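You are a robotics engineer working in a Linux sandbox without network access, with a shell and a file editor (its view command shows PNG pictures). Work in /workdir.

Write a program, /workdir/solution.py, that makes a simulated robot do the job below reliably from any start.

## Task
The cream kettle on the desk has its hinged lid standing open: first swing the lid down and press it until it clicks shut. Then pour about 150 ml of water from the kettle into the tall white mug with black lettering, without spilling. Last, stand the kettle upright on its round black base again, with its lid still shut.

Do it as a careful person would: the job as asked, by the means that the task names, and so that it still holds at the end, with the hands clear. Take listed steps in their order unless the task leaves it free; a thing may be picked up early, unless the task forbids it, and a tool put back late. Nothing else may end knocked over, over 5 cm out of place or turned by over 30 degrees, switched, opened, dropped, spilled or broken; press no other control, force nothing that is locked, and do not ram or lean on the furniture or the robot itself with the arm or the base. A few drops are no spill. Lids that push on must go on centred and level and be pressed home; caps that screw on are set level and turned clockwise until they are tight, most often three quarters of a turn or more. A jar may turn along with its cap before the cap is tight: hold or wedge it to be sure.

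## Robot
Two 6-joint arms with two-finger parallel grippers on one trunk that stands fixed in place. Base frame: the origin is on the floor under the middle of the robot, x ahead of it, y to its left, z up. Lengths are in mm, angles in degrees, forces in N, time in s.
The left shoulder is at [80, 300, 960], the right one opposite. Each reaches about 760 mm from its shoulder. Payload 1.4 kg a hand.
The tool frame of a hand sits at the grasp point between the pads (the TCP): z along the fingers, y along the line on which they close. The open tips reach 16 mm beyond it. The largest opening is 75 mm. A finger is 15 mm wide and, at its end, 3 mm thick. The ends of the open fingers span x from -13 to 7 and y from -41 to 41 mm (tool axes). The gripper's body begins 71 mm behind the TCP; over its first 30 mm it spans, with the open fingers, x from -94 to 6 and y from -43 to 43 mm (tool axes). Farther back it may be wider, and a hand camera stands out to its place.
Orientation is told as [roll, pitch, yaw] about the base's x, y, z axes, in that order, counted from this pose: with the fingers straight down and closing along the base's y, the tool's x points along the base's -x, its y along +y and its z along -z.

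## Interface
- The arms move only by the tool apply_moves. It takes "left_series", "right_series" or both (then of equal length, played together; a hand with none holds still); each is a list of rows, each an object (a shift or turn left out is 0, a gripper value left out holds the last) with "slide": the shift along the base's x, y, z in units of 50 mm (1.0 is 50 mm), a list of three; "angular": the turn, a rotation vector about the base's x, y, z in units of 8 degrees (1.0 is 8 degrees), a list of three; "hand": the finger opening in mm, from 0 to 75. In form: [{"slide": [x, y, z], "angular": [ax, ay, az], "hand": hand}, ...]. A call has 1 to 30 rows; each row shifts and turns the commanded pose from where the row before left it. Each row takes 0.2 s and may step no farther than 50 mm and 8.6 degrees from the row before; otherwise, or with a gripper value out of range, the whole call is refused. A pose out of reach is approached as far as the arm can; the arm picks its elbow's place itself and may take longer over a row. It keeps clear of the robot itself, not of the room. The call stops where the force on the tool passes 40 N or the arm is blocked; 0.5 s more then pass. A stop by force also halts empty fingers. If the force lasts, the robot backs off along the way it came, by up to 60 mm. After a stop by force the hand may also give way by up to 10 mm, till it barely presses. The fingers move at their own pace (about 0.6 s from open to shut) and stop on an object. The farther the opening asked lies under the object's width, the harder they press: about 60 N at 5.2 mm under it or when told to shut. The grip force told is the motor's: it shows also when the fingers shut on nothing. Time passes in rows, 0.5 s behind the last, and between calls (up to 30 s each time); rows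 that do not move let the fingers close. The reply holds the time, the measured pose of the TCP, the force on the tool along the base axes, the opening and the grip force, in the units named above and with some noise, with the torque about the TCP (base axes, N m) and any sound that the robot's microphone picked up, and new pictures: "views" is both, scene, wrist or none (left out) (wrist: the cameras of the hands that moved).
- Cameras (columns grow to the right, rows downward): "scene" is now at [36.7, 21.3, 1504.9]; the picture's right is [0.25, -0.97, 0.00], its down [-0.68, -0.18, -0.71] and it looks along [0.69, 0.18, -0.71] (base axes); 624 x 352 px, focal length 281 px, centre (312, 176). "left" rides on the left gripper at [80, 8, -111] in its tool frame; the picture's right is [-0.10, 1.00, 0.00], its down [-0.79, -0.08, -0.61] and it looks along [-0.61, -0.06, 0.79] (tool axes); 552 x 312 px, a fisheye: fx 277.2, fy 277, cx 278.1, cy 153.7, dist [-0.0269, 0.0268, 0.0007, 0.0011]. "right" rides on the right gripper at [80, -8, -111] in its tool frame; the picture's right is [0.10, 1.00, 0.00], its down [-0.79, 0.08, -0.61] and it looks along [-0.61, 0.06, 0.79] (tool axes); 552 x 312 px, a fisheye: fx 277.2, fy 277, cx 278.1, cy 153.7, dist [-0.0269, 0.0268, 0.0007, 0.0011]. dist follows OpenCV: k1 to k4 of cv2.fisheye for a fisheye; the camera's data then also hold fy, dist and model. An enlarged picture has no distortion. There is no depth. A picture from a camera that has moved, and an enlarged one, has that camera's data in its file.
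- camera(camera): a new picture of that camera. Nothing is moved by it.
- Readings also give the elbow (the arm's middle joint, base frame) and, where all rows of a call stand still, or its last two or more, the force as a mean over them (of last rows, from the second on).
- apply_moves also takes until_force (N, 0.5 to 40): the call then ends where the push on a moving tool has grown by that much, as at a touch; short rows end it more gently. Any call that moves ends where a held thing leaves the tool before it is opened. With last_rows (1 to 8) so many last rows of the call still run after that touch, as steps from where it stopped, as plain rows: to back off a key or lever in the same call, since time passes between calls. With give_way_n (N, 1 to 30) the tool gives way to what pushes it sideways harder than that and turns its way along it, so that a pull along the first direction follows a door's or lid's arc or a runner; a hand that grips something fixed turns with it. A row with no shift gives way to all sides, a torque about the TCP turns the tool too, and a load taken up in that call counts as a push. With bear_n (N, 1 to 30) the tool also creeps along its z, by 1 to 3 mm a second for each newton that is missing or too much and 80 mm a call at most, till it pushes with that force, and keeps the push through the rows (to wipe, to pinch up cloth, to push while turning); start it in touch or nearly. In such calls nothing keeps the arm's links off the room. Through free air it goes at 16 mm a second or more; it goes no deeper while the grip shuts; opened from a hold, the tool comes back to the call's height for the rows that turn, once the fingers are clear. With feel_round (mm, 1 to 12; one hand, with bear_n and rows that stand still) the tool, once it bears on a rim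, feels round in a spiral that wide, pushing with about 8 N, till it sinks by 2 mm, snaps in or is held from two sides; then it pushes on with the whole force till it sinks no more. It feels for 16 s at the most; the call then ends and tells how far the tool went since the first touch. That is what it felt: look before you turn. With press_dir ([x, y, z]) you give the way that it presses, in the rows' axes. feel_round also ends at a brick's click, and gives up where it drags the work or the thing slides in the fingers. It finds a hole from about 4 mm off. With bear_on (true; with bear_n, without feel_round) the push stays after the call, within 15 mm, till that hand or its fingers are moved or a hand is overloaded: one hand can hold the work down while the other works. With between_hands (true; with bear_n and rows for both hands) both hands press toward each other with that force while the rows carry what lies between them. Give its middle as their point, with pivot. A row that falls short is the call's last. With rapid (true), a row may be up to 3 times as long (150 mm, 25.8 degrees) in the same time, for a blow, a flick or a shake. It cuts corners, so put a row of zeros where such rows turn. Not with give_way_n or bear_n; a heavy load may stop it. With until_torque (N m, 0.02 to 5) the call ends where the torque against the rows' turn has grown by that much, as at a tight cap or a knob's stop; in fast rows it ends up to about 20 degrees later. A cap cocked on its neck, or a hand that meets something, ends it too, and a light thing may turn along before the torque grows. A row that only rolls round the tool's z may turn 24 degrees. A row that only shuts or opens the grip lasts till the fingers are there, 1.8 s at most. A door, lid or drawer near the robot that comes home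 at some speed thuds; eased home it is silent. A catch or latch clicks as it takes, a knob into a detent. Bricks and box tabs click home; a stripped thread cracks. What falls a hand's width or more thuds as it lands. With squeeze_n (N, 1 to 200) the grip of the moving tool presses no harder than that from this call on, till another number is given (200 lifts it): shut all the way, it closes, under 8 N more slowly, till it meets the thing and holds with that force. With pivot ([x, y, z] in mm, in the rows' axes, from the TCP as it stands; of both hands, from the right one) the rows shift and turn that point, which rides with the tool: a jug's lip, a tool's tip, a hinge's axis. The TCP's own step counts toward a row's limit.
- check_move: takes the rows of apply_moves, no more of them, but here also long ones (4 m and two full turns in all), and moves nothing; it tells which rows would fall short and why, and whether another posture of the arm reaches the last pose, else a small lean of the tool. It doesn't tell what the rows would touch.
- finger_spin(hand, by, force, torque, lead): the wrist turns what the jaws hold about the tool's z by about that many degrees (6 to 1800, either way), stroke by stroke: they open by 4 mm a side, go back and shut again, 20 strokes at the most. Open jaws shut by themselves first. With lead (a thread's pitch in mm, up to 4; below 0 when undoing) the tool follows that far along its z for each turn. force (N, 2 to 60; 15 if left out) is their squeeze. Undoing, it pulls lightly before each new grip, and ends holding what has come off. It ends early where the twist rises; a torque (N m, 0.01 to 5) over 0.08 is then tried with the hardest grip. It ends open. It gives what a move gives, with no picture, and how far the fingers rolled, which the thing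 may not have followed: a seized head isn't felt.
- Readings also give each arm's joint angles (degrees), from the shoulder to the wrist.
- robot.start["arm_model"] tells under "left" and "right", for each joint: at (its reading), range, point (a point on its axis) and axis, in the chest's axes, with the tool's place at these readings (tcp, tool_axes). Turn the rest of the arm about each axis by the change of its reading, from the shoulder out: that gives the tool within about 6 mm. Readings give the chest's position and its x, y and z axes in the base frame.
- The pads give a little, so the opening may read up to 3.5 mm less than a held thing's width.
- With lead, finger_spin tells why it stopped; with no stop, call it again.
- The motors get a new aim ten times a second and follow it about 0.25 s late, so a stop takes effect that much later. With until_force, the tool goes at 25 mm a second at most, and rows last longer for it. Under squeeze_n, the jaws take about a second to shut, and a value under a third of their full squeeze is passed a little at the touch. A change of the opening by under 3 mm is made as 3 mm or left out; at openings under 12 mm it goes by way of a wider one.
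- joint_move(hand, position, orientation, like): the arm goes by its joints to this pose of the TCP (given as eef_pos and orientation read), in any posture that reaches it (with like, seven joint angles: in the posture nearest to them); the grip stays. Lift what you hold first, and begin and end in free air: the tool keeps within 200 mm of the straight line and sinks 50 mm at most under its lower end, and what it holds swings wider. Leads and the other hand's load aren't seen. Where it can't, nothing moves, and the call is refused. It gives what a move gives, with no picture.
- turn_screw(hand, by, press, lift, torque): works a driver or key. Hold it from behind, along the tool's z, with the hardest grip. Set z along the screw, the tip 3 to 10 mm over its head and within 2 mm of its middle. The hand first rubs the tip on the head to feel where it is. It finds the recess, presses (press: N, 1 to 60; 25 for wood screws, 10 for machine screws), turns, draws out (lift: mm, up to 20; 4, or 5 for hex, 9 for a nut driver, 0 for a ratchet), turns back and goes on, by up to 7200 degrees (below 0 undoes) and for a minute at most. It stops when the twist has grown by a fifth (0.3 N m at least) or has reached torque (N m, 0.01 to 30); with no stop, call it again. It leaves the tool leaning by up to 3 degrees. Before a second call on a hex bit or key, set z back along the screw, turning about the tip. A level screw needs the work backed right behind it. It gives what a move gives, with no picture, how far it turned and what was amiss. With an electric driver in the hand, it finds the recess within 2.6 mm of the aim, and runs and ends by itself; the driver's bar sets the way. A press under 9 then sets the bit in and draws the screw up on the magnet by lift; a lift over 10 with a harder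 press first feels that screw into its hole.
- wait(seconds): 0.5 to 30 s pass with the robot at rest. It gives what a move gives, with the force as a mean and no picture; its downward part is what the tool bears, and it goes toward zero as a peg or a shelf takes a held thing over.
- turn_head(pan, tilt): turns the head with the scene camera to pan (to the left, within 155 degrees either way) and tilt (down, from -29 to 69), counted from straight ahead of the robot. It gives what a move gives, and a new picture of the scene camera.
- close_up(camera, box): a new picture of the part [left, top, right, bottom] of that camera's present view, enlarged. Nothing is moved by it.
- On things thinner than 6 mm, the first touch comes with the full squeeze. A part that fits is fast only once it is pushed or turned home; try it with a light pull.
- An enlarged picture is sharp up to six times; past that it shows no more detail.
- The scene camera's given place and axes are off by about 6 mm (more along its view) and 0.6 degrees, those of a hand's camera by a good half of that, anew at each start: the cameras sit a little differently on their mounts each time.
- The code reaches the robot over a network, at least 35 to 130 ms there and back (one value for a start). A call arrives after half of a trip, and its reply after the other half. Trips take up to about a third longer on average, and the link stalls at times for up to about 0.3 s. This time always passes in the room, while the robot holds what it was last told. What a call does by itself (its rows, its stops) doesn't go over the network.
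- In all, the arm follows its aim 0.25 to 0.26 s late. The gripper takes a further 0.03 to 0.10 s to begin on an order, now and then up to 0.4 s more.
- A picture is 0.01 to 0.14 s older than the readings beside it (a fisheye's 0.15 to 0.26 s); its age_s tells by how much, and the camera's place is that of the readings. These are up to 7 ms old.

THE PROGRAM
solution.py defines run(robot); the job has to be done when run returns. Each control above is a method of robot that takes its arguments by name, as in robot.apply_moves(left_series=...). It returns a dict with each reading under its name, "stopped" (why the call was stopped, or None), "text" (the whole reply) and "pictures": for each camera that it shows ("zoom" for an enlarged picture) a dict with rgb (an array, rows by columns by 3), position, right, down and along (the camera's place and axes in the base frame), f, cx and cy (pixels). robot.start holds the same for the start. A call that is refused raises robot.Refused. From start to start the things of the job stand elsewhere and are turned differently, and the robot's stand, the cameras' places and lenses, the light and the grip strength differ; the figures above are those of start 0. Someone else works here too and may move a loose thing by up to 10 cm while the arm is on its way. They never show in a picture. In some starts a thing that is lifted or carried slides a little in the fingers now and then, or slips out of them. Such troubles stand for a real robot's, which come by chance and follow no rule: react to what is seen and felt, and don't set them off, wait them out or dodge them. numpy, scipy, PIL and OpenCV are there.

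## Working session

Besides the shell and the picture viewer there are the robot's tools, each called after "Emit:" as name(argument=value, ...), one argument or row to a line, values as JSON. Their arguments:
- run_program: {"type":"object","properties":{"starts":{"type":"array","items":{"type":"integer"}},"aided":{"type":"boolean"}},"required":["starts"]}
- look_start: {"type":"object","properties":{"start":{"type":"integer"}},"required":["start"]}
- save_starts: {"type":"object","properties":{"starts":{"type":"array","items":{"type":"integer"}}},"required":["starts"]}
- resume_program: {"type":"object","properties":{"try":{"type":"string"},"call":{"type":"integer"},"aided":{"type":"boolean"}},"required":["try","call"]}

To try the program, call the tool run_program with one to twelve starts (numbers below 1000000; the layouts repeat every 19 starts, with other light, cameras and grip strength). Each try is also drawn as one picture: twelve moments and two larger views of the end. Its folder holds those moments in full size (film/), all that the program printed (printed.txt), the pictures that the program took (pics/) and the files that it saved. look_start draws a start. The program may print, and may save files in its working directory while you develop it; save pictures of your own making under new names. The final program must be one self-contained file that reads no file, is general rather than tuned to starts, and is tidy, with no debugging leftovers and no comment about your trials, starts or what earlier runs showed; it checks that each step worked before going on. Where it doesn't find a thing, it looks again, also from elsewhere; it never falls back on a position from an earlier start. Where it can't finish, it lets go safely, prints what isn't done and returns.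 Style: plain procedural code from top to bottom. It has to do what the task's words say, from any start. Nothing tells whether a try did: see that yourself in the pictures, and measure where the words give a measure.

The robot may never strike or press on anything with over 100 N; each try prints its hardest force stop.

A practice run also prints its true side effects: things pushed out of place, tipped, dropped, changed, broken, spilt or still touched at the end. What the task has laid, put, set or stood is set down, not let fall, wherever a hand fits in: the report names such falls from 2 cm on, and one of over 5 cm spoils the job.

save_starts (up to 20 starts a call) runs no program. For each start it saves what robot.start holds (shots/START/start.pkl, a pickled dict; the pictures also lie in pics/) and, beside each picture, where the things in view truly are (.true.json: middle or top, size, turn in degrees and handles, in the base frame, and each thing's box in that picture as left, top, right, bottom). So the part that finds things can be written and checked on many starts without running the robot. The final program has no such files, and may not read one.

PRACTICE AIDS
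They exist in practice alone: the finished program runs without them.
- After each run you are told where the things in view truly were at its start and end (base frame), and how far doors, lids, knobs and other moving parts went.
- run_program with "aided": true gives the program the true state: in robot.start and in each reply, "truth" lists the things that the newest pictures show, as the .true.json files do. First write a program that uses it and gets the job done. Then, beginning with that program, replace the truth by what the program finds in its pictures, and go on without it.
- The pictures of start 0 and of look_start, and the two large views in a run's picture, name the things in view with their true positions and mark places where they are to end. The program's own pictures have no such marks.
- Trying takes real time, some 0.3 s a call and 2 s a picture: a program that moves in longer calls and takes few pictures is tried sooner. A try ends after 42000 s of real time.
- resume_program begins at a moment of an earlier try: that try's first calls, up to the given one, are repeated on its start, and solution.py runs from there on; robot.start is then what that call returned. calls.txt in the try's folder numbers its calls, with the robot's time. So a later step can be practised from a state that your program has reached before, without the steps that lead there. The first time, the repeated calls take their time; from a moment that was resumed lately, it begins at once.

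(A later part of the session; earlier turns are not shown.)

View /workdir/v/o.png

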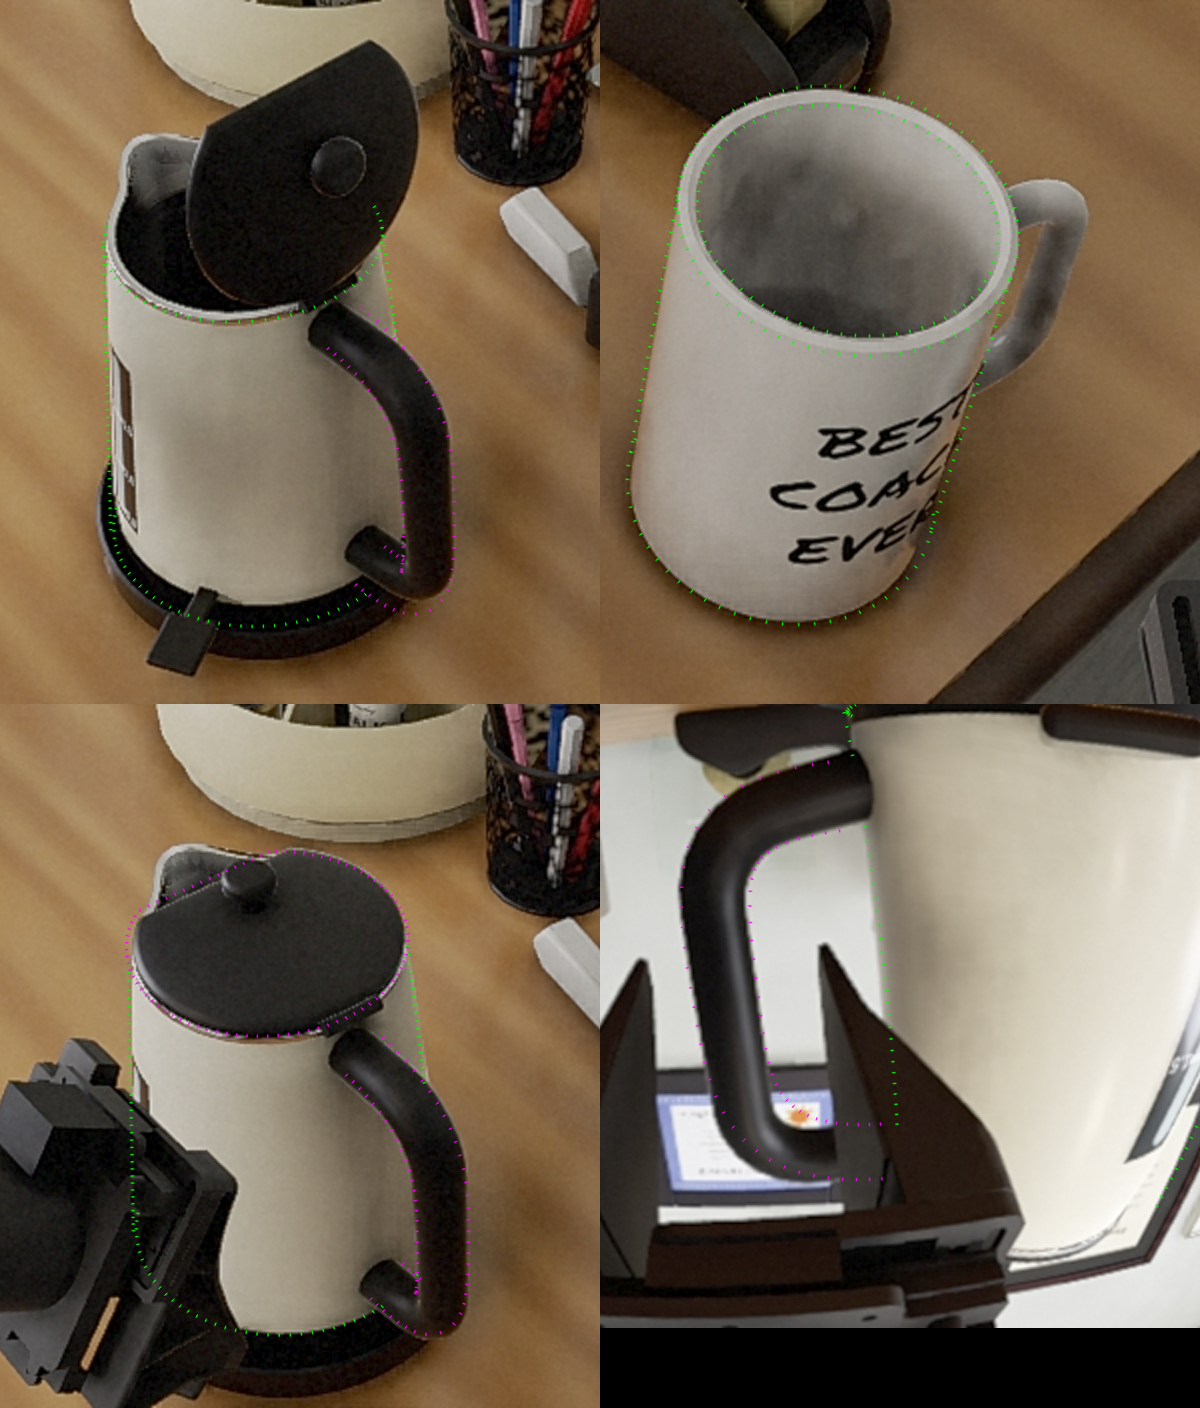

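```bash
cd /workdir && ls && cat tools/lib0.py && cat tools/lib1.py
```

```text
exp1.py
exp10.py
exp11.py
exp12.py
exp13.py
exp14.py
exp15.py
exp16.py
exp17.py
exp18.py
exp2.py
exp3.py
exp4.py
exp5.py
exp6.py
exp7.py
exp8.py
exp9.py
pics
runs
shots
solution.py
src
start0
tools
v
import numpy as np, pickle
from scipy.spatial.transform import Rotation as Rot
np.set_printoptions(precision=1,suppress=True,linewidth=170)
R0=np.diag([-1.,1,-1])
def rpy(r,p,y): return Rot.from_euler('xyz',[r,p,y],degrees=True).as_matrix()@R0
def torpy(R): return Rot.from_matrix(R@R0).as_euler('xyz',degrees=True)
def aim(yaw,el,roll=0): return rpy(0,-(90-el),yaw)@Rot.from_euler('z',roll,degrees=True).as_matrix()
def rot(axis,deg): a=np.array(axis,float); return Rot.from_rotvec(a/np.linalg.norm(a)*np.radians(deg)).as_matrix()
CMD={}; LOG=[]; ST={}
def init(robot):
    ST['r']=robot.start
    for h in('left','right'): CMD[h]=pose(robot.start,h)
def pose(r,h): return np.array(r[h+'_eef_pos'],float),rpy(*r[h+'_orientation'])
def show(r,h,tag=''):
    p,R=pose(r,h); c,Rc=CMD[h]
    extra=[l for l in r['text'].split('\n') if not l.startswith(('left_','right_','chest','head','time_s','left joints allow','right joints allow','stops so far','stopped in row'))]
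    print(f"#{len(LOG)} {tag} t={r['time_s']} {h[0]} p={p} dp={p-c} dR={np.degrees(Rot.from_matrix(R@Rc.T).as_rotvec())} F={r.get(h+'_mean force',r[h+'_wrist_force'])} T={r[h+'_wrist_torque']} o={r[h+'_opening']} g={r[h+'_grasp_force']} q={np.round(r[h+'_joint angles']).astype(int)} {(r['stopped'] or '')[:52]} {extra or ''}")
def rec(r):
    ST['r']=r
    LOG.append({k:(v if k!='pictures' else {c:{a:b for a,b in p.items() if a!='rgb'} for c,p in v.items()}) for k,v in r.items()}); return r
def path(robot,h,poses,hand=None,tag='',**kw):
    p,R=CMD[h]; rows=[]
    for q,Q in poses:
        row={'slide':((q-p)/50).tolist(),'angular':(np.degrees(Rot.from_matrix(Q@R.T).as_rotvec())/8).tolist()}
        if hand is not None: row['hand']=hand
        rows.append(row); p,R=q,Q
    CMD[h]=(p,R)
    for i in range(0,len(rows),30):
        k=dict(kw)
        if i+30<len(rows): k.pop('views',None)
        r=rec(robot.apply_moves(**{h+'_series':rows[i:i+30]},**k))
        if r['stopped'] or 'out of reach' in r['text']: CMD[h]=pose(r,h); break
    show(r,h,tag); return r
def go(robot,h,q=None,Q=None,step=30,turn=6,hold=0,**kw):
    p,R=CMD[h]; q=p if q is None else np.array(q,float); Q=R if Q is None else Q
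    w=Rot.from_matrix(Q@R.T).as_rotvec()
    n=int(max(1,np.ceil(np.linalg.norm(q-p)/step),np.ceil(np.degrees(np.linalg.norm(w))/turn)))
    return path(robot,h,[(p+(q-p)*i/n,Rot.from_rotvec(w*i/n).as_matrix()@R) for i in range(1,n+1)]+[(q,Q)]*hold,**kw)
def proj(p,P):
    d=np.array(P,float)-p['position']; x,y,z=d@p['right'],d@p['down'],d@p['along']
    if p.get('model')=='fisheye':
        r=np.hypot(x,y); t=np.arctan2(r,z); k=p['dist']; t=t*(1+k[0]*t**2+k[1]*t**4+k[2]*t**6+k[3]*t**8)
        return p['cx']+p['f']*t*x/r,p['cy']+p['fy']*t*y/r
    return p['cx']+p['f']*x/z, p['cy']+p['f']*y/z
def head(robot,pan,tilt):
    r=rec(robot.turn_head(pan=pan,tilt=tilt)); ST['scene']=r['pictures']['scene']; return r
def zoom(robot,P,half,cam='scene',pic=None):
    p=pic or ST['scene']; u,v=proj(p,P); h=half*p['f']/np.linalg.norm(np.array(P)-p['position'])
    H,W=p['rgb'].shape[:2]; w=h*W/H
    u=np.clip(u,w,W-w); v=np.clip(v,h,H-h)
    return rec(robot.close_up(camera=cam,box=[float(u-w),float(v-h),float(u+w),float(v+h)]))
def truth(r,n): return [t for t in r['truth'] if t['name']==n][0]
def save(): pickle.dump(LOG,open('log.pkl','wb'))
FW=np.array([1,1,0])/2**.5; LF=np.array([-1,1,0])/2**.5; UP=np.array([0,0,1.])

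def kinfo(r,tag=''):
    o=[]
    for t in r.get('truth',[]):
        if t['name']=='kettle': o.append(f"K c={t['centre']} yaw={t['yaw']} tilt={t['tilt']} h={t['handles'][0]}")
        if t['name']=='kettle lid': o.append(f"lid={t['now']} piv={t['pivot']} ax={t['axis']}")
        if t['name'] in('kettle','tall mug'):
            x={k:v for k,v in t.items() if k not in ('name','centre','yaw','tilt','now','handles','size','foot_top_z','box')}
            if x: o.append(str(x))
    print('      ',tag,' | '.join(o))

AM={'left': {'at': [0.24, 26.68, 0.0, 93.15, 59.56, 90.25, -0.35], 'range': [[-148.0, 173.0], [-88.0, 118.0], [0.0, 0.0], [2.0, 175.0], [-88.0, 88.0], [2.0, 178.0], [-118.0, 118.0]], 'point': [[60.0, 300.0, -40.9], [80.0, 299.9, 0.0], [80.0, 299.9, 0.0], [198.5, 299.4, 235.9], [440.9, 298.4, 166.1], [481.2, 298.2, 92.5], [442.1, 298.6, 56.8]], 'axis': [[0.0, 0.0, -1.0], [0.0042, 1.0, 0.0], [0.0, 0.0, 0.0], [0.0042, 1.0, 0.0], [0.0042, 1.0, 0.0], [0.9999, -0.0042, 0.0106], [-0.0106, -0.0043, 0.9999]], 'tcp': [399.5, 299.6, -74.7], 'tool_axes': [[-0.9999, 0.0104, -0.0105], [0.0103, 0.9999, 0.0044], [0.0106, 0.0043, -0.9999]]}, 'right': {'at': [11.12, 7.79, 0.0, 118.78, 54.05, 90.34, 10.85], 'range': [[-148.0, 173.0], [-88.0, 118.0], [0.0, 0.0], [2.0, 175.0], [-88.0, 88.0], [2.0, 178.0], [-118.0, 118.0]], 'point': [[60.0, -300.0, -40.9], [79.6, -296.1, 0.0], [79.6, -296.1, 0.0], [114.7, -289.2, 261.6], [342.9, -244.3, 163.8], [380.9, -236.9, 89.3], [341.8, -244.8, 54.5]], 'axis': [[0.0, 0.0, 1.0], [-0.1929, 0.9812, 0.0], [0.0, 0.0, 0.0], [-0.1929, 0.9812, 0.0], [-0.1929, 0.9812, 0.0], [-0.9812, -0.1929, 0.0108], [-0.0095, -0.0078, -0.9999]], 'tcp': [296.5, -246.0, -76.1], 'tool_axes': [[-0.9999, -0.0047, 0.0095], [-0.0048, 1.0, -0.0078], [-0.0095, -0.0078, -0.9999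]]}}
IDX=[0,1,3,4,5,6]; CH=np.array([0,0,960.])
def _rm(a,t):
    K=np.array([[0,-a[2],a[1]],[a[2],0,-a[0]],[-a[1],a[0],0]]); return np.eye(3)+np.sin(t)*K+(1-np.cos(t))*K@K
_M={}
for h in AM:
    m=AM[h]; ax=np.array(m['axis'])[IDX]; ax/=np.linalg.norm(ax,axis=1)[:,None]
    u,_,v=np.linalg.svd(np.array(m['tool_axes']).T)
    _M[h]=(ax,np.array(m['point'])[IDX]+CH,np.array(m['at'])[IDX],np.array(m['range'])[IDX],np.array(m['tcp'])+CH,u@v)
def ffk(h,q):
    ax,pt,at,rg,tcp,T=_M[h]; R=np.eye(3); t=np.zeros(3); P=[];A=[]
    for a,c,d in zip(ax,pt,np.radians(q-at)):
        P.append(R@c+t); A.append(R@a); Ri=_rm(a,d); t=R@(c-Ri@c)+t; R=R@Ri
    return R@tcp+t,R@T,np.array(P),np.array(A)
def fik(h,p,R,q=None,it=40):
    rg=_M[h][3]; q=np.array([0,20,100,0,90,0.]) if q is None else q.copy()
    for i in range(it):
        a,b,P,A=ffk(h,q); e=np.r_[p-a,200*Rot.from_matrix(R@b.T).as_rotvec()]
        if np.linalg.norm(e)<.2: break
        J=np.c_[np.cross(A,a-P),200*A].T
        d=np.degrees(np.linalg.solve(J.T@J+30*np.eye(6),J.T@e)); d*=min(1,25/abs(d).max())
        q=np.clip(q+d,rg[:,0],rg[:,1])
    lo=rg[:,0].copy(); lo[2]=25
    mar=min((q-lo).min(),(rg[:,1]-q).min())
    return q,(mar if np.linalg.norm(e)<1 else -np.linalg.norm(e))

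KP=np.array([80,80,80,10,10,10.])
def qof(r,h): return np.array(r[h+'_joint angles'])[IDX]
def loaded(h,p,R,W,com,q=None,F=None):
    """command that leaves the tool at p,R with weight W at com (tool frame)"""
    q,m=fik(h,p,R,q); a,b,P,A=ffk(h,q); c=a+b@com
    tau=np.cross(A,c-P)/1000@(np.array([0,0,W]) if F is None else F)
    qc=q+np.degrees(tau/KP); a,b,_,_=ffk(h,qc)
    return a,b,q,qc
KPTS=[('kettle','centre',(-31.5,0,98)),('kettle','handles',(-124.5,0,113)),('kettle lid','pivot',(-61,0,199)),('kettle switch','pivot',(-36,63,22)),('kettle switch','handles',(-57.3,101.1,26))]
def kpose(r):
    T={t['name']:t for t in r['truth']}; a=[];b=[]
    for n,k,x in KPTS:
        if n in T and k in T[n]: a.append(x); b.append(np.ravel(T[n][k])[:3])
    if 'kettle lid' in T:
        a.append((-61,-60,199)); b.append(np.array(T['kettle lid']['pivot'])+60*np.array(T['kettle lid']['axis']))
    a=np.array(a,float); b=np.array(b,float)
    Rk=Rot.align_vectors(b-b.mean(0),a-a.mean(0))[0].as_matrix()
    return b.mean(0)-Rk@a.mean(0),Rk
def kp(r,tag=''):
    t,Rk=kpose(r); e=Rot.from_matrix(Rk).as_euler('ZYX',degrees=True)
    p,R=pose(r,'left')
    print(f"      {tag} foot={t} yaw,tilt,roll={e} inhand={R.T@(t-p)} {np.degrees(Rot.from_matrix(Rk.T@R@aim(-90,0).T).as_rotvec())}")
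def sag(r,h='left'):
    """joint aim minus joint reading, as the motors' wrench tells it"""
    q=qof(r,h); a,b,P,A=ffk(h,q); F=np.array(r[h+'_wrist_force']); T=np.array(r[h+'_wrist_torque'])
    return -np.degrees((np.cross(A,a-P)/1000@F+A@T)/KP)
def brief(r,tag='',h='left'):
    t,Rk=kpose(r); e=Rot.from_matrix(Rk).as_euler('ZYX',degrees=True); q=qof(r,h)
    qc,_=fik(h,*CMD[h],q)
    print(f"#{len(LOG)} {tag} t={r['time_s']} q={q} cmd-q={qc-q} aim-q={sag(r,h)} F={r[h+'_wrist_force'][2]} mF={r.get(h+'_mean force',[0,0,0])[2]} foot={t} ypr={e} {(r['stopped'] or '')[:44]}")
def rows_of(p,R,poses):
    rows=[]
    for q,Q in poses:
        rows.append({'slide':((q-p)/50).tolist(),'angular':(np.degrees(Rot.from_matrix(Q@R.T).as_rotvec())/8).tolist()}); p,R=q,Q
    return rows
def play(robot,h,poses,tag='',**kw):
    r=rec(robot.apply_moves(**{h+'_series':rows_of(*CMD[h],poses)},**kw)); CMD[h]=poses[-1]
    brief(r,tag,h)
    if r['stopped'] or 'out of reach' in r['text']: CMD[h]=pose(r,h)
    return r
def quiet(robot,h,q=None,Q=None,step=30,turn=6,hold=0,hand=None,**kw):
    p,R=CMD[h]; q=p if q is None else np.array(q,float); Q=R if Q is None else Q
    w=Rot.from_matrix(Q@R.T).as_rotvec()
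    n=int(max(1,np.ceil(np.linalg.norm(q-p)/step),np.ceil(np.degrees(np.linalg.norm(w))/turn)))
    rows=rows_of(p,R,[(p+(q-p)*i/n,Rot.from_rotvec(w*i/n).as_matrix()@R) for i in range(1,n+1)]+[(q,Q)]*hold)
    if hand is not None:
        for x in rows: x['hand']=hand
    r=rec(robot.apply_moves(**{h+'_series':rows},**kw)); CMD[h]=(q,Q)
    if r['stopped'] or 'out of reach' in r['text']: CMD[h]=pose(r,h)
    return r
def ramp(robot,h,p,R,com,Ws,tag):
    q=qof(ST['r'],h); F0=0; last=''
    for F in Ws:
        P=[loaded(h,p,R,f,com,q)[:2] for f in np.linspace(F0,F,int(abs(F-F0)//2+3))[1:]]; F0=F
        r=rec(robot.apply_moves(**{h+'_series':rows_of(*CMD[h],P)})); CMD[h]=P[-1]
        if r['stopped'] or 'out of reach' in r['text']: CMD[h]=pose(r,h); break
        a,b=pose(r,h); qm=qof(r,h); qc,_=fik(h,*CMD[h],qm)
        last=f"W={F:.1f} {np.linalg.norm(a-CMD[h][0]):.0f} mm {np.degrees(Rot.from_matrix(b@CMD[h][1].T).magnitude()):.1f} deg {qc-qm} F={r[h+'_wrist_force'][2]}"
    print(tag,'last ok',last,(r['stopped'] or '')[30:55],'reach' if 'out of reach' in r['text'] else '')
    quiet(robot,h,p,R)
def q7(q): return np.insert(q,2,0).tolist()
def jm(robot,h,qc,tag='',say=True):
    a,b,_,_=ffk(h,qc)
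    r=rec(robot.joint_move(hand=h,position=a.tolist(),orientation=torpy(b).tolist(),like=q7(qc))); CMD[h]=(a,b)
    if say: brief(r,tag,h)
    return r
LIP=np.array([72,0,196.])
FR=np.array([.7,.7,.7,.5,.4,.4])
C={'bias':np.zeros(6),'W':11.3,'fix':np.zeros(3)}
def qfine(r,h='left'):
    return qof(r,h)
def kR(yaw,tilt): return rot(UP,yaw)@rot([0,1,0],tilt)
def model(q,tilt,W):
    a,b,P,A=ffk('left',q); s=np.sin(np.radians(tilt))
    c=a+b@C['gR'].T@(np.array([10*s,0,80+15*s])-C['gp'])
    return np.degrees(np.cross(A,c-P)[:,2]/1000*W/KP)
def put(robot,lip,yaw,tilt,W=None,learn=True,tag=None,fr=1):
    Rk=kR(yaw,tilt); t=lip+C['fix']-Rk@LIP; q0=qof(ST['r'],'left') if 'left_joint angles' in ST['r'] else C['qm']
    qd,mar=fik('left',t+Rk@C['gp'],Rk@C['gR'],q0)
    d=np.clip((qd-q0)/.3,-1,1); W=C['W'] if W is None else W
    qc=qd+model(qd,tilt,W)+C['bias']+d*FR*fr
    r=jm(robot,'left',qc,say=False); q=qof(r,'left'); C['qm']=q
    if learn: C['bias']+=.7*(qd-q)
    C['qc']=qc
    if tag is not None:
        t,Rk=kpose(r); p,R=pose(r,'left'); Rr=R@C['gR'].T; lr=p+Rr@(LIP-C['gp'])
        print(f"#{len(LOG)} {tag} t={r['time_s']} {tilt} m={mar:.0f} q-qd={q-qd} cmd-q={qc-q} b={C['bias']} liperr={t+Rk@LIP-lip} hid={t+Rk@LIP-lr} {np.degrees(Rot.from_matrix(Rk@Rr.T).as_rotvec())} {extras(r) or ''}")
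    return r
def extras(r): return [l for l in r['text'].split('\n') if not l.startswith(('left_','right_','chest','head','time_s','left joints allow','right joints allow','stops so far'))]
def truefix(r,lip):
    t,Rk=kpose(r); p,R=pose(r,'left'); C['fix']=p+R@C['gR'].T@(LIP-C['gp'])-(t+Rk@LIP)
def mugxy(r):
    m=truth(r,'tall mug'); a=np.radians(m['yaw']); return np.r_[np.array(m['centre'][:2])-19.5*np.array([np.cos(a),np.sin(a)]),0]
OBS=np.array([[.71,-.68,-.18],[0,0,0],[.49,.67,-.56]]); OBS[1]=np.cross(OBS[2],OBS[0]); _u,_,_v=np.linalg.svd(OBS.T); OBS=_u@_v
def observe(robot,M,off=(18,-158,1207)):
    q,m=fik('right',M+off-OBS@[80,-8,-111],OBS,np.array([6,16,66,52,52,-109.]))
    return jm(robot,'right',q,say=False)
def rzoom(robot,pic,P,half):
    u,v=proj(pic,P); h=half*pic['f']/np.linalg.norm(P-pic['position'])
    return rec(robot.close_up(camera='right',box=[float(max(0,u-h)),float(max(0,v-h)),float(min(552,u+h)),float(min(312,v+h))]))
```

```bash
cd /workdir && cat src/vis.py && cat tools/data.py && cat tools/t3.py && ls runs tools src
```

```text
import cv2
import numpy as np
from scipy.interpolate import CubicSpline
from scipy.spatial.transform import Rotation

X, Y, Z = np.eye(3)
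DARK, PALE = 0, 1
D = dict(rb=77.0, zb=16.0, rt=61.0, zt=190.0, rl=58.5, zl=198.0, tl=2.5, flat=47.0, hr=10.5,
         h=[62, 180, 85, 178, 108, 168, 122, 145, 125, 113, 125, 80, 118, 56, 98, 46, 76, 44],
         mr=38.0, mw=2.0, mz=123.0, mo=40.0, mf=4.0, fr=34.0, fz=8.0, br=86.5, bz=20.0, bt=3.0, bo=89.5, bf=2.0)


def unit(v):
    return v / np.linalg.norm(v, axis=-1, keepdims=True)


def turned(vector):
    """Rotation matrix of a rotation vector in degrees."""
    return Rotation.from_rotvec(np.radians(vector)).as_matrix()


def project(pic, points):
    """Pixel positions of points in the base frame."""
    d = points - pic["position"]
    x, y, z = d @ pic["right"], d @ pic["down"], d @ pic["along"]
    if pic.get("model") == "fisheye":
        r = np.hypot(x, y) + 1e-9
        t = np.arctan2(r, z)
        scale = t * (1 + sum(k * t ** (2 * i + 2) for i, k in enumerate(pic["dist"]))) / r
    else:
        scale = 1 / np.maximum(z, 1)
    return np.stack([pic["cx"] + pic["f"] * x * scale, pic["cy"] + pic.get("fy", pic["f"]) * y * scale], -1)


def ring(radius, height, count, start=0, end=360):
    a = np.radians(np.linspace(start, end, count, endpoint=False) + (end - start) / count / 2)
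    return np.c_[radius * np.cos(a), radius * np.sin(a), np.full(count, height)]


def line(a, b, count):
    return np.linspace(np.array(a, float), np.array(b, float), count)


def handle_line():
    h = np.reshape(D["h"], (-1, 2))
    x, z = CubicSpline(np.linspace(0, 1, len(h)), h)(np.linspace(0, 1, 40)).T
    return np.c_[-x, 0 * x, z]


def kettle(lid_shut):
    d = D
    handle = handle_line()
    curves = [(ring(d["rb"], d["zb"], 90), 0, (-1,), PALE),
              (line([0, 0, d["zb"]], [0, 0, d["zt"]], 36), np.linspace(d["rb"], d["rt"], 36), (-1, 1), PALE),
              (handle[2:-2], d["hr"], (-1, 1), DARK)]
    half = np.sqrt(d["rl"] ** 2 - d["flat"] ** 2)
    cut = np.degrees(np.arccos(d["flat"] / d["rl"]))
    if lid_shut:
        curves += [(ring(d["rl"], d["zl"], 70, cut, 360 - cut), d["tl"], (1,), DARK),
                   (line([d["flat"], -half, d["zl"]], [d["flat"], half, d["zl"]], 16), d["tl"], (1,), DARK)]
    else:
        curves += [(ring(d["rt"], d["zt"], 70), 0, (1,), PALE)]
    slope = (d["rt"] - d["rb"]) / (d["zt"] - d["zb"])
    solid = lambda r, z: (z > 0) & (z < d["zl"] - 2) & (r < d["rb"] - 1.5 + slope * (z - d["zb"]))
    return dict(curves=curves, solid=solid, balls=np.c_[handle, np.full(len(handle), d["hr"] - 0.5)], middle=Z * 110)


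def mug():
    d = D
    curves = [(ring(d["mr"], d["mz"], 70), d["mw"], (-1, 1), PALE),
              (line([0, 0, d["mf"] + 4], [0, 0, d["mz"] - 4], 24), d["mo"], (-1, 1), PALE),
              (ring(d["mo"] - d["mf"], d["mf"], 60), d["mf"], (1,), PALE),
              (ring(d["fr"], d["fz"], 50), 0, (1,), DARK)]
    solid = lambda r, z: (z > 0) & (z < d["mz"]) & (r < d["mo"] - 1) & ((r > d["mo"] - 4) | (z < d["fz"] - 2))
    return dict(curves=curves, solid=solid, balls=np.zeros((0, 4)), middle=Z * 100)


def base():
    d = D
    curves = [(ring(d["br"], d["bz"], 100), d["bt"], (1,), DARK), (ring(d["bo"] - d["bf"], d["bf"], 100), d["bf"], (1,), DARK)]
    solid = lambda r, z: (z > 0) & (z < d["bz"]) & (r < d["bo"] - 1)
    return dict(curves=curves, solid=solid, balls=np.zeros((0, 4)), middle=Z * 15, silhouette=True)


def behind(points, eye, balls):
    """Which points are hidden from the eye by balls given as rows of x, y, z, radius."""
    ray = unit(eye - points)
    to = balls[None, :, :3] - points[:, None]
    along = np.maximum(np.einsum("nmk,nk->nm", to, ray), 0)
    return ((to ** 2).sum(-1) - along ** 2 < balls[:, 3] ** 2).any(1)


def outline(shape, pose, pic, blockers):
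    """Visible edge points of a shape, their outward directions (base frame), and their shades."""
    place, axes = pose
    eye = (pic["position"] - place) @ axes
    points, outward, shades = [], [], []
    for middle, radius, sides, shade in shape["curves"]:
        radius = np.broadcast_to(radius, len(middle))[:, None]
        step = np.gradient(middle, axis=0)
        tangent = unit(step)
        taper = -np.gradient(radius, axis=0) / np.linalg.norm(step, axis=1, keepdims=True)
        view = eye - middle
        along = (view * tangent).sum(1, keepdims=True)
        across = view - along * tangent
        lean = np.clip((radius - taper * along) / np.linalg.norm(across, axis=1, keepdims=True), -1, 1)
        for side in sides:
            normal = lean * unit(across) + side * np.sqrt(1 - lean ** 2) * unit(np.cross(tangent, across))
            points.append(middle + radius * normal)
            outward.append(normal + taper * tangent)
            shades.append(np.full(len(middle), shade))
    points, outward, shades = map(np.concatenate, (points, outward, shades))
    reach = np.arange(-200 if shape.get("silhouette") else 2, 200, 3.0)
    march = points[:, None] + unit(eye - points)[:, None] * reach[:, None]
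    seen = ~shape["solid"](np.hypot(march[..., 0], march[..., 1]), march[..., 2]).any(1)
    seen &= ~behind(points, eye, shape["balls"])
    points, outward = place + points @ axes.T, outward @ axes.T
    seen &= ~behind(points, pic["position"], blockers)
    return points[seen], outward[seen], shades[seen]


def edges(pic, blur):
    """Gradients of the log red and the negated log blue channel: both rise on leaving a dark or a pale thing."""
    rgb = cv2.GaussianBlur(pic["rgb"].astype(np.float32), (0, 0), blur)
    floor = 0.1 * np.percentile(rgb[::4, ::4], 90) + 2
    logs = np.log(rgb[..., 0] + floor), -np.log(rgb[..., 2] + floor)
    return np.array([np.dstack(np.gradient(g)[::-1]) for g in logs]) * blur * 2.5


def strength(gradient, pixels, normals, shades):
    """How much each pixel looks like an edge with the given normal and shade, from 0 to 1."""
    rows, columns = gradient.shape[1:3]
    u, v = np.rint(pixels[..., 0]).astype(int), np.rint(pixels[..., 1]).astype(int)
    inside = (u >= 1) & (u < columns - 1) & (v >= 1) & (v < rows - 1)
    g = gradient[shades, v * inside, u * inside]
    across = g[..., 0] * normals[..., 0] + g[..., 1] * normals[..., 1]
    aside = np.abs(g[..., 0] * normals[..., 1] - g[..., 1] * normals[..., 0])
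    rise = np.maximum(across - aside, 0) * inside
    return rise / (rise + 0.15)


def drawn(pic, points, outward):
    pixels = project(pic, points)
    tangent = np.cross(outward, unit(pic["position"] - points))
    step = unit(project(pic, points + 0.2 * tangent) - pixels)
    normals = np.c_[-step[:, 1], step[:, 0]]
    return pixels, normals * np.sign(((project(pic, points + 0.2 * outward) - pixels) * normals).sum(1))[:, None]


def refine(pic, gradient, shape, pose, spread, blockers, windows=(10, 7, 5, 3, 2, 2)):
    """Pull a pose onto the picture's edges. Gives the pose, the share of outline matched and the points in view."""
    start, change = pose, np.zeros(6)
    pivot = pose[0] + pose[1] @ shape["middle"]
    size = np.array(pic["rgb"].shape[1::-1])
    for window in windows:
        points, outward, shades = outline(shape, pose, pic, blockers)
        pixels, normals = drawn(pic, points, outward)
        keep = ((pixels > 3) & (pixels < size - 4)).all(1)
        if keep.sum() < 25:
            return start, 0.0, 0
        points, pixels, normals, shades = points[keep], pixels[keep], normals[keep], shades[keep]
        offsets = np.arange(-window, window + 0.1, 0.5)
        response = strength(gradient, pixels[:, None] + normals[:, None] * offsets[:, None], normals[:, None], shades[:, None])
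        response = response ** 3 * np.exp(-0.5 * (offsets / window) ** 2)
        peak = offsets[response.argmax(1)]
        near = response * (np.abs(offsets - peak[:, None]) <= 1.5)
        miss = (near * offsets).sum(1) / (near.sum(1) + 1e-9)
        trust = response.max(1) ** (1 / 3)
        arm = points - pivot - change[:3]
        moves = list(np.eye(3)) + [np.cross(axis, arm) * np.pi / 180 for axis in np.eye(3)]
        jacobian = np.array([((project(pic, points + 0.1 * m) - pixels) * normals).sum(1) * 10 for m in moves]).T
        step = np.zeros(6)
        for _ in range(5):
            weight = 0.1 * trust ** 2 / (1 + ((miss - jacobian @ step) / (0.35 * window)) ** 2) ** 2
            step = np.linalg.solve((jacobian.T * weight) @ jacobian + np.diag(1 / spread ** 2),
                                   (jacobian.T * weight) @ miss - change / spread ** 2)
        change += step
        turn = turned(change[3:])
        pose = pivot + change[:3] + turn @ (start[0] - pivot), turn @ start[1]
    return pose, float(np.mean(trust * (np.abs(miss - jacobian @ step) < 1.5))), len(points)
import json,glob,pickle,cv2,numpy as np,sys
sys.path.insert(0,'/workdir/src')
_L={}; exec(open('/workdir/tools/lib0.py').read(),_L)
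def loadpic(f):
    p=json.load(open(f[:-4]+'.json')); p={k:(np.array(v) if isinstance(v,list) else v) for k,v in p.items()}
    p['rgb']=cv2.imread(f)[...,::-1].copy(); p['file']=f; return p
def runpics(run):
    """pictures of a run with the reply they came with"""
    L=pickle.load(open(f'/workdir/runs/{run}/log.pkl','rb')); ps=[loadpic(f) for f in sorted(glob.glob(f'/workdir/runs/{run}/pics/*.png'))]
    out=[]; last=None
    for r in L[::-1]:
        for c,m in r['pictures'].items():
            for p in ps[::-1]:
                if 'r' not in p and abs(p['cx']-m['cx'])<.1 and abs(p['f']-m['f'])<.1 and np.allclose(p['position'],m['position'],atol=.11):
                    p['r']=r; out.append(p); break
    return out[::-1]
def kettle_true(r): return _L['kpose'](r)
def mug_true(r):
    m=_L['truth'](r,'tall mug'); a=np.radians(m['yaw']); return np.r_[np.array(m['centre'][:2])-19.5*np.array([np.cos(a),np.sin(a)]),750],np.eye(3)
def overlay(V,pic,items,scale=2,blockers=np.zeros((0,4))):
    im=cv2.resize(pic['rgb'][...,::-1],None,fx=scale,fy=scale,interpolation=cv2.INTER_CUBIC)
    im=(255*(im/255.)**.7).astype(np.uint8)
    for shape,pose in items:
        P,O,S=V.outline(shape,pose,pic,blockers)
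        if not len(P): continue
        px,n=V.drawn(pic,P,O)
        for a,b,s in zip(px,n,S):
            a=(a+.5)*scale-.5
            if abs(a).max()<5000: cv2.line(im,tuple(np.rint(a*16).astype(int)),tuple(np.rint((a+b*3)*16).astype(int)),(0,255,0) if s else (255,0,255),1,cv2.LINE_AA,4)
    return im
def sheet(ims,cols,out):
    h=max(i.shape[0] for i in ims); w=max(i.shape[1] for i in ims)
    ims=[np.pad(i,((0,h-i.shape[0]),(0,w-i.shape[1]),(0,0))) for i in ims]; ims+=[ims[0]*0]*(-len(ims)%cols)
    cv2.imwrite(out,np.vstack([np.hstack(ims[i:i+cols]) for i in range(0,len(ims),cols)]))
import sys; sys.path.insert(0,'/workdir/tools')
from data import *
import vis as V
np.set_printoptions(precision=1,suppress=True,linewidth=170)
NB=np.zeros((0,4))
K0=(np.array([615,120,766.]),V.turned([0,0,45])); M0=(np.array([539.8,-147.3,750]),np.eye(3))
ims=[]
for f,items in (('002_start0/pics/002_zoom',[(V.kettle(False),K0)]),('002_start0/pics/003_zoom',[(V.mug(),M0)]),('005_start0/pics/036_zoom',[(V.kettle(True),K0)]),('006_start0/pics/042_left',[(V.kettle(True),K0)])):
    pic=loadpic(f'/workdir/runs/{f}.png'); g=V.edges(pic,1.2); o=[]
    for s,p in items:
        q,sc,n=V.refine(pic,V.edges(pic,3),s,p,np.array([15,15,15,3,3,3.]),NB,(25,15,10))
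        q,sc,n=V.refine(pic,g,s,q,np.array([15,15,15,3,3,3.]),NB); o.append((s,q)); print(f,q[0]-p[0],np.degrees(V.Rotation.from_matrix(q[1]@p[1].T).as_rotvec()),round(sc,2),n)
    im=overlay(V,pic,o); ims.append(im[:,350:950] if 'zoom' in f else im[:,420:1020])
sheet(ims,2,'/workdir/v/o.png')
runs:
002_start0
003_start0
004_start0
005_start0
006_start0
007_start0
008_start0
009_start0
010_start0
011_start0
012_start0
013_start0
014_start0
015_start0
016_start0
017_start0
018_start0
019_start0
019_start19
019_start38
020_start0
021_start0
022_start0
023_start0
024_start0

src:
vis.py

tools:
blk.py
data.py
kin.py
lib0.py
lib1.py
obs.py
pr.sh
search.py
sheet.py
stiff.py
t1.py
t2.py
t3.py
```

```bash
cd /workdir && cat exp17.py && echo ------- && cat exp18.py && echo ------ && cat runs/024_start0/printed.txt | cut -c1-220 | tail -30 && cat shots/3/pics/*scene.true.json | head -c 2500
```

```text
def run(robot):
    h='left'; M=np.array([539.8,-147.3,0])
    C['gp']=np.array([-134,-15.9,97.2]); u,_,v=np.linalg.svd(np.array([[-3.3,99.8,-5.2],[13.6,-4.7,-99],[-99,-4,-13.5]])); C['gR']=u@v
    C['bias']=np.array([.6,.1,.1,.9,-.5,1.6]); C['fix']=-np.array([7,1.6,-12.3])
    r=rec(robot.wait(seconds=.5)); pic=rec(robot.camera(camera='right'))['pictures']['right']; ST['r']=r
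    for tilt in (54,58,61,64,67,70,73,76,79,82):
        r=put(robot,M+[-10,0,905],0,tilt,tag='p'); truefix(r,0); C['bias']+=0
        w=rec(robot.wait(seconds=1)); 
        if extras(w): print(extras(w))
        if tilt>58: rzoom(robot,pic,M+UP*855+[0,-15,0],55)
        ST['r']=r
    for tilt in (76,68,58):
        r=put(robot,M+[-12,0,915],0,tilt); truefix(r,0)
    rzoom(robot,pic,M+UP*855+[0,-15,0],55)
    save()
-------
def run(robot):
    init(robot)
    r=head(robot,0,48); K=np.array(truth(r,'kettle base')['centre'])*[1,1,0]; M=mugxy(r)
    r=head(robot,-3,46)
    rec(robot.close_up(camera='scene',box=[156,88,468,264]))
    zoom(robot,K+UP*900,165); zoom(robot,M+UP*820,90)
    save()
------
#3 p t=78.4 54 m=34 q-qd=[ 0.2 -0.   0.3  0.1  0.2 -0.3] cmd-q=[ -0.3  -3.5  -4.2 -11.8  -1.5  -0.3] b=[ 0.5  0.1 -0.1  0.8 -0.7  1.8] liperr=[ 3.6 15.3  1.4] hid=[11.6 16.  -9.8] [1.5 1.8 0.4] 
#5 p t=80.8 58 m=34 q-qd=[ 1.  -0.2 -0.1 -0.6  0.3  0.1] cmd-q=[ 0.2 -3.4 -4.  -9.9 -0.9  0.1] b=[-0.2  0.2 -0.   1.2 -0.9  1.7] liperr=[-3.8 -5.3  3.9] hid=[ 14.5  19.5 -11. ] [1.6 1.9 1. ] 
#7 p t=83.2 61 m=34 q-qd=[-0.8  0.  -0.   0.1 -0.5  0.1] cmd-q=[-0.2 -3.5 -4.  -9.7 -1.1  0.6] b=[ 0.3  0.2 -0.   1.2 -0.6  1.7] liperr=[3.6 4.7 0.2] hid=[ 13.4  19.  -10.3] [1.9 1.9 1. ] 
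#10 p t=85.8 64 m=33 q-qd=[ 0.1 -0.2  0.2  0.1  0.3 -0.2] cmd-q=[-0.1 -3.3 -4.1 -9.3 -1.4  1.3] b=[ 0.2  0.3 -0.1  1.1 -0.8  1.9] liperr=[0.7 0.9 0.8] hid=[ 13.7  19.4 -10.5] [2.2 1.9 0.9] 
#13 p t=88.3 67 m=33 q-qd=[-0.2 -0.  -0.3  0.1  0.  -0.2] cmd-q=[-0.2 -3.3 -3.8 -9.  -1.3  1.9] b=[ 0.4  0.4  0.   1.  -0.8  2. ] liperr=[4.8 0.6 2.5] hid=[ 15.5  18.8 -10. ] [2.1 1.5 0.8] 
#16 p t=90.7 70 m=32 q-qd=[-0.1  0.3  0.2 -0.2  0.1  0.4] cmd-q=[-0.2 -3.6 -4.  -8.3 -1.2  1.9] b=[ 0.5  0.2 -0.1  1.2 -0.9  1.7] liperr=[-1.5  2.1 -5.5] hid=[ 15.   19.5 -11. ] [2.  1.8 1.2] 
#19 p t=93.2 73 m=31 q-qd=[-0.1 -0.   0.2 -0.4 -0.1  0.4] cmd-q=[-0.1 -3.5 -4.1 -7.6 -1.1  2.1] b=[ 0.6  0.2 -0.2  1.4 -0.8  1.4] liperr=[0.6 0.  0.1] hid=[ 16.2  18.9 -10.4] [2.4 1.6 0.8] 
#22 p t=95.7 76 m=31 q-qd=[ 0.1 -0.1 -0.1  0.1  0.  -0.1] cmd-q=[-0.2 -3.5 -3.9 -7.3 -0.9  2.8] b=[ 0.5  0.2 -0.1  1.4 -0.8  1.5] liperr=[ 0.5 -0.1  1.5] hid=[ 17.   19.7 -10.8] [2.4 1.7 0.9] 
#25 p t=98.2 79 m=30 q-qd=[-0.   0.1 -0.3  0.3 -0.   0.1] cmd-q=[-0.2 -3.6 -3.6 -7.1 -0.8  3.2] b=[ 0.5  0.2  0.1  1.2 -0.8  1.5] liperr=[ 0.5  0.4 -0.8] hid=[ 17.5  19.6 -11. ] [2.4 1.6 1.1] 
#28 p t=100.6 82 m=30 q-qd=[ 0.  -0.3 -0.   0.  -0.1  0.2] cmd-q=[-0.2 -3.2 -3.6 -6.6 -0.5  3.6] b=[ 0.5  0.4  0.1  1.2 -0.7  1.4] liperr=[1.1 0.  3.7] hid=[ 19.5  19.9 -11.1] [2.6 1.1 1.3] 
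{"time_s": 0.0, "things": [{"name": "kettle lid", "centre": [578.0, 82.0, 1022.0], "handles": [[563.0, 68.0, 1042.0]], "moves": "turns", "axis": [0.71, -0.71, 0.0], "pivot": [572.0, 77.0, 965.0], "now": 81.7, "shut_open": [0.0, 82.0], "box": [220, 133, 255, 175]}, {"name": "kettle", "centre": [593.0, 98.0, 864.0], "size": [219.0, 156.0, 196.0], "yaw": -135.0, "tilt": 0, "foot_top_z": [766.0, 962.0], "handles": [[527.0, 32.0, 879.0]], "box": [210, 151, 272, 221]}, {"name": "tall mug", "centre": [553.0, -166.0, 813.0], "size": [119.0, 80.0, 125.0], "yaw": -15.0, "tilt": 0, "foot_top_z": [750.0, 875.0], "handles": [[603.0, -180.0, 821.0]], "box": [315, 177, 341, 220]}, {"name": "word block", "centre": [453.0, -318.0, 957.0], "size": [104.0, 36.0, 115.0], "yaw": -135.0, "tilt": 0, "foot_top_z": [900.0, 1015.0], "box": [368, 159, 407, 208]}, {"name": "kettle switch", "centre": [508.0, 149.0, 788.0], "handles": [[503.0, 151.0, 792.0]], "moves": "turns", "axis": [-0.26, -0.97, 0.0], "pivot": [545.0, 139.0, 788.0], "now": 0.0, "shut_open": [0.0, 14.0], "box": [229, 217, 239, 231]}, {"name": "sequin jar", "centre": [516.0, -368.0, 983.0], "size": [60.0, 60.0, 167.0], "yaw": -135.0, "tilt": 0, "foot_top_z": [900.0, 1067.0], "box": [390, 141, 417, 162]}, {"name": "sealed sequin tube", "centre": [516.0, -368.0, 976.0], "size": [50.0, 50.0, 145.0], "yaw": -135.0, "tilt": 0, "foot_top_z": [904.0, 1049.0], "box": [392, 145, 414, 162]}, {"name": "kettle base", "centre": [615.0, 120.0, 761.0], "size": [179.0, 179.0, 23.0], "yaw": -135.0, "tilt": 0, "foot_top_z": [750.0, 773.0], "box": [217, 202, 267, 227]}, {"name": "sequin jar lid", "centre": [516.0, -368.0, 1062.0], "size": [68.0, 68.0, 17.0], "yaw": -135.0, "tilt": 0, "foot_top_z": [1054.0, 1071.0], "box": [395, 127, 423, 149]}, {"name":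 "sequin jar", "centre": [544.0, -453.0, 983.0], "size": [60.0, 60.0, 167.0], "yaw": -135.0, "tilt": 0, "foot_top_z": [900.0, 1067.0], "box": [408, 130, 441, 163]}, {"name": "sealed sequin tube", "centre": [544.0, -453.0, 976.0], "size": [50.0, 50.0, 145.0], "yaw": -135.0, "tilt": 0, "foot_top_z": [904.0, 1049.0], "box": [412, 134, 437, 162]}, {"name": "desk top right drawer", "centre": [566.0, 125.0, 636.0], "handles": [[417.0, 274.0, 654.0]], "moves": "slides", "axis": [-0.71, 0.71, 0.0], "now": 0.0, "shut_open": [0.0, 330.0]}, {"name": "sequin jar lid", "centre": [544.0, -453.0, 1062.0], "size": [68.0, 68.0, 17.0], "yaw": -135.0, "tilt": 0, "foot_top_z": [1054.0, 1071.0], "box": [419,
```

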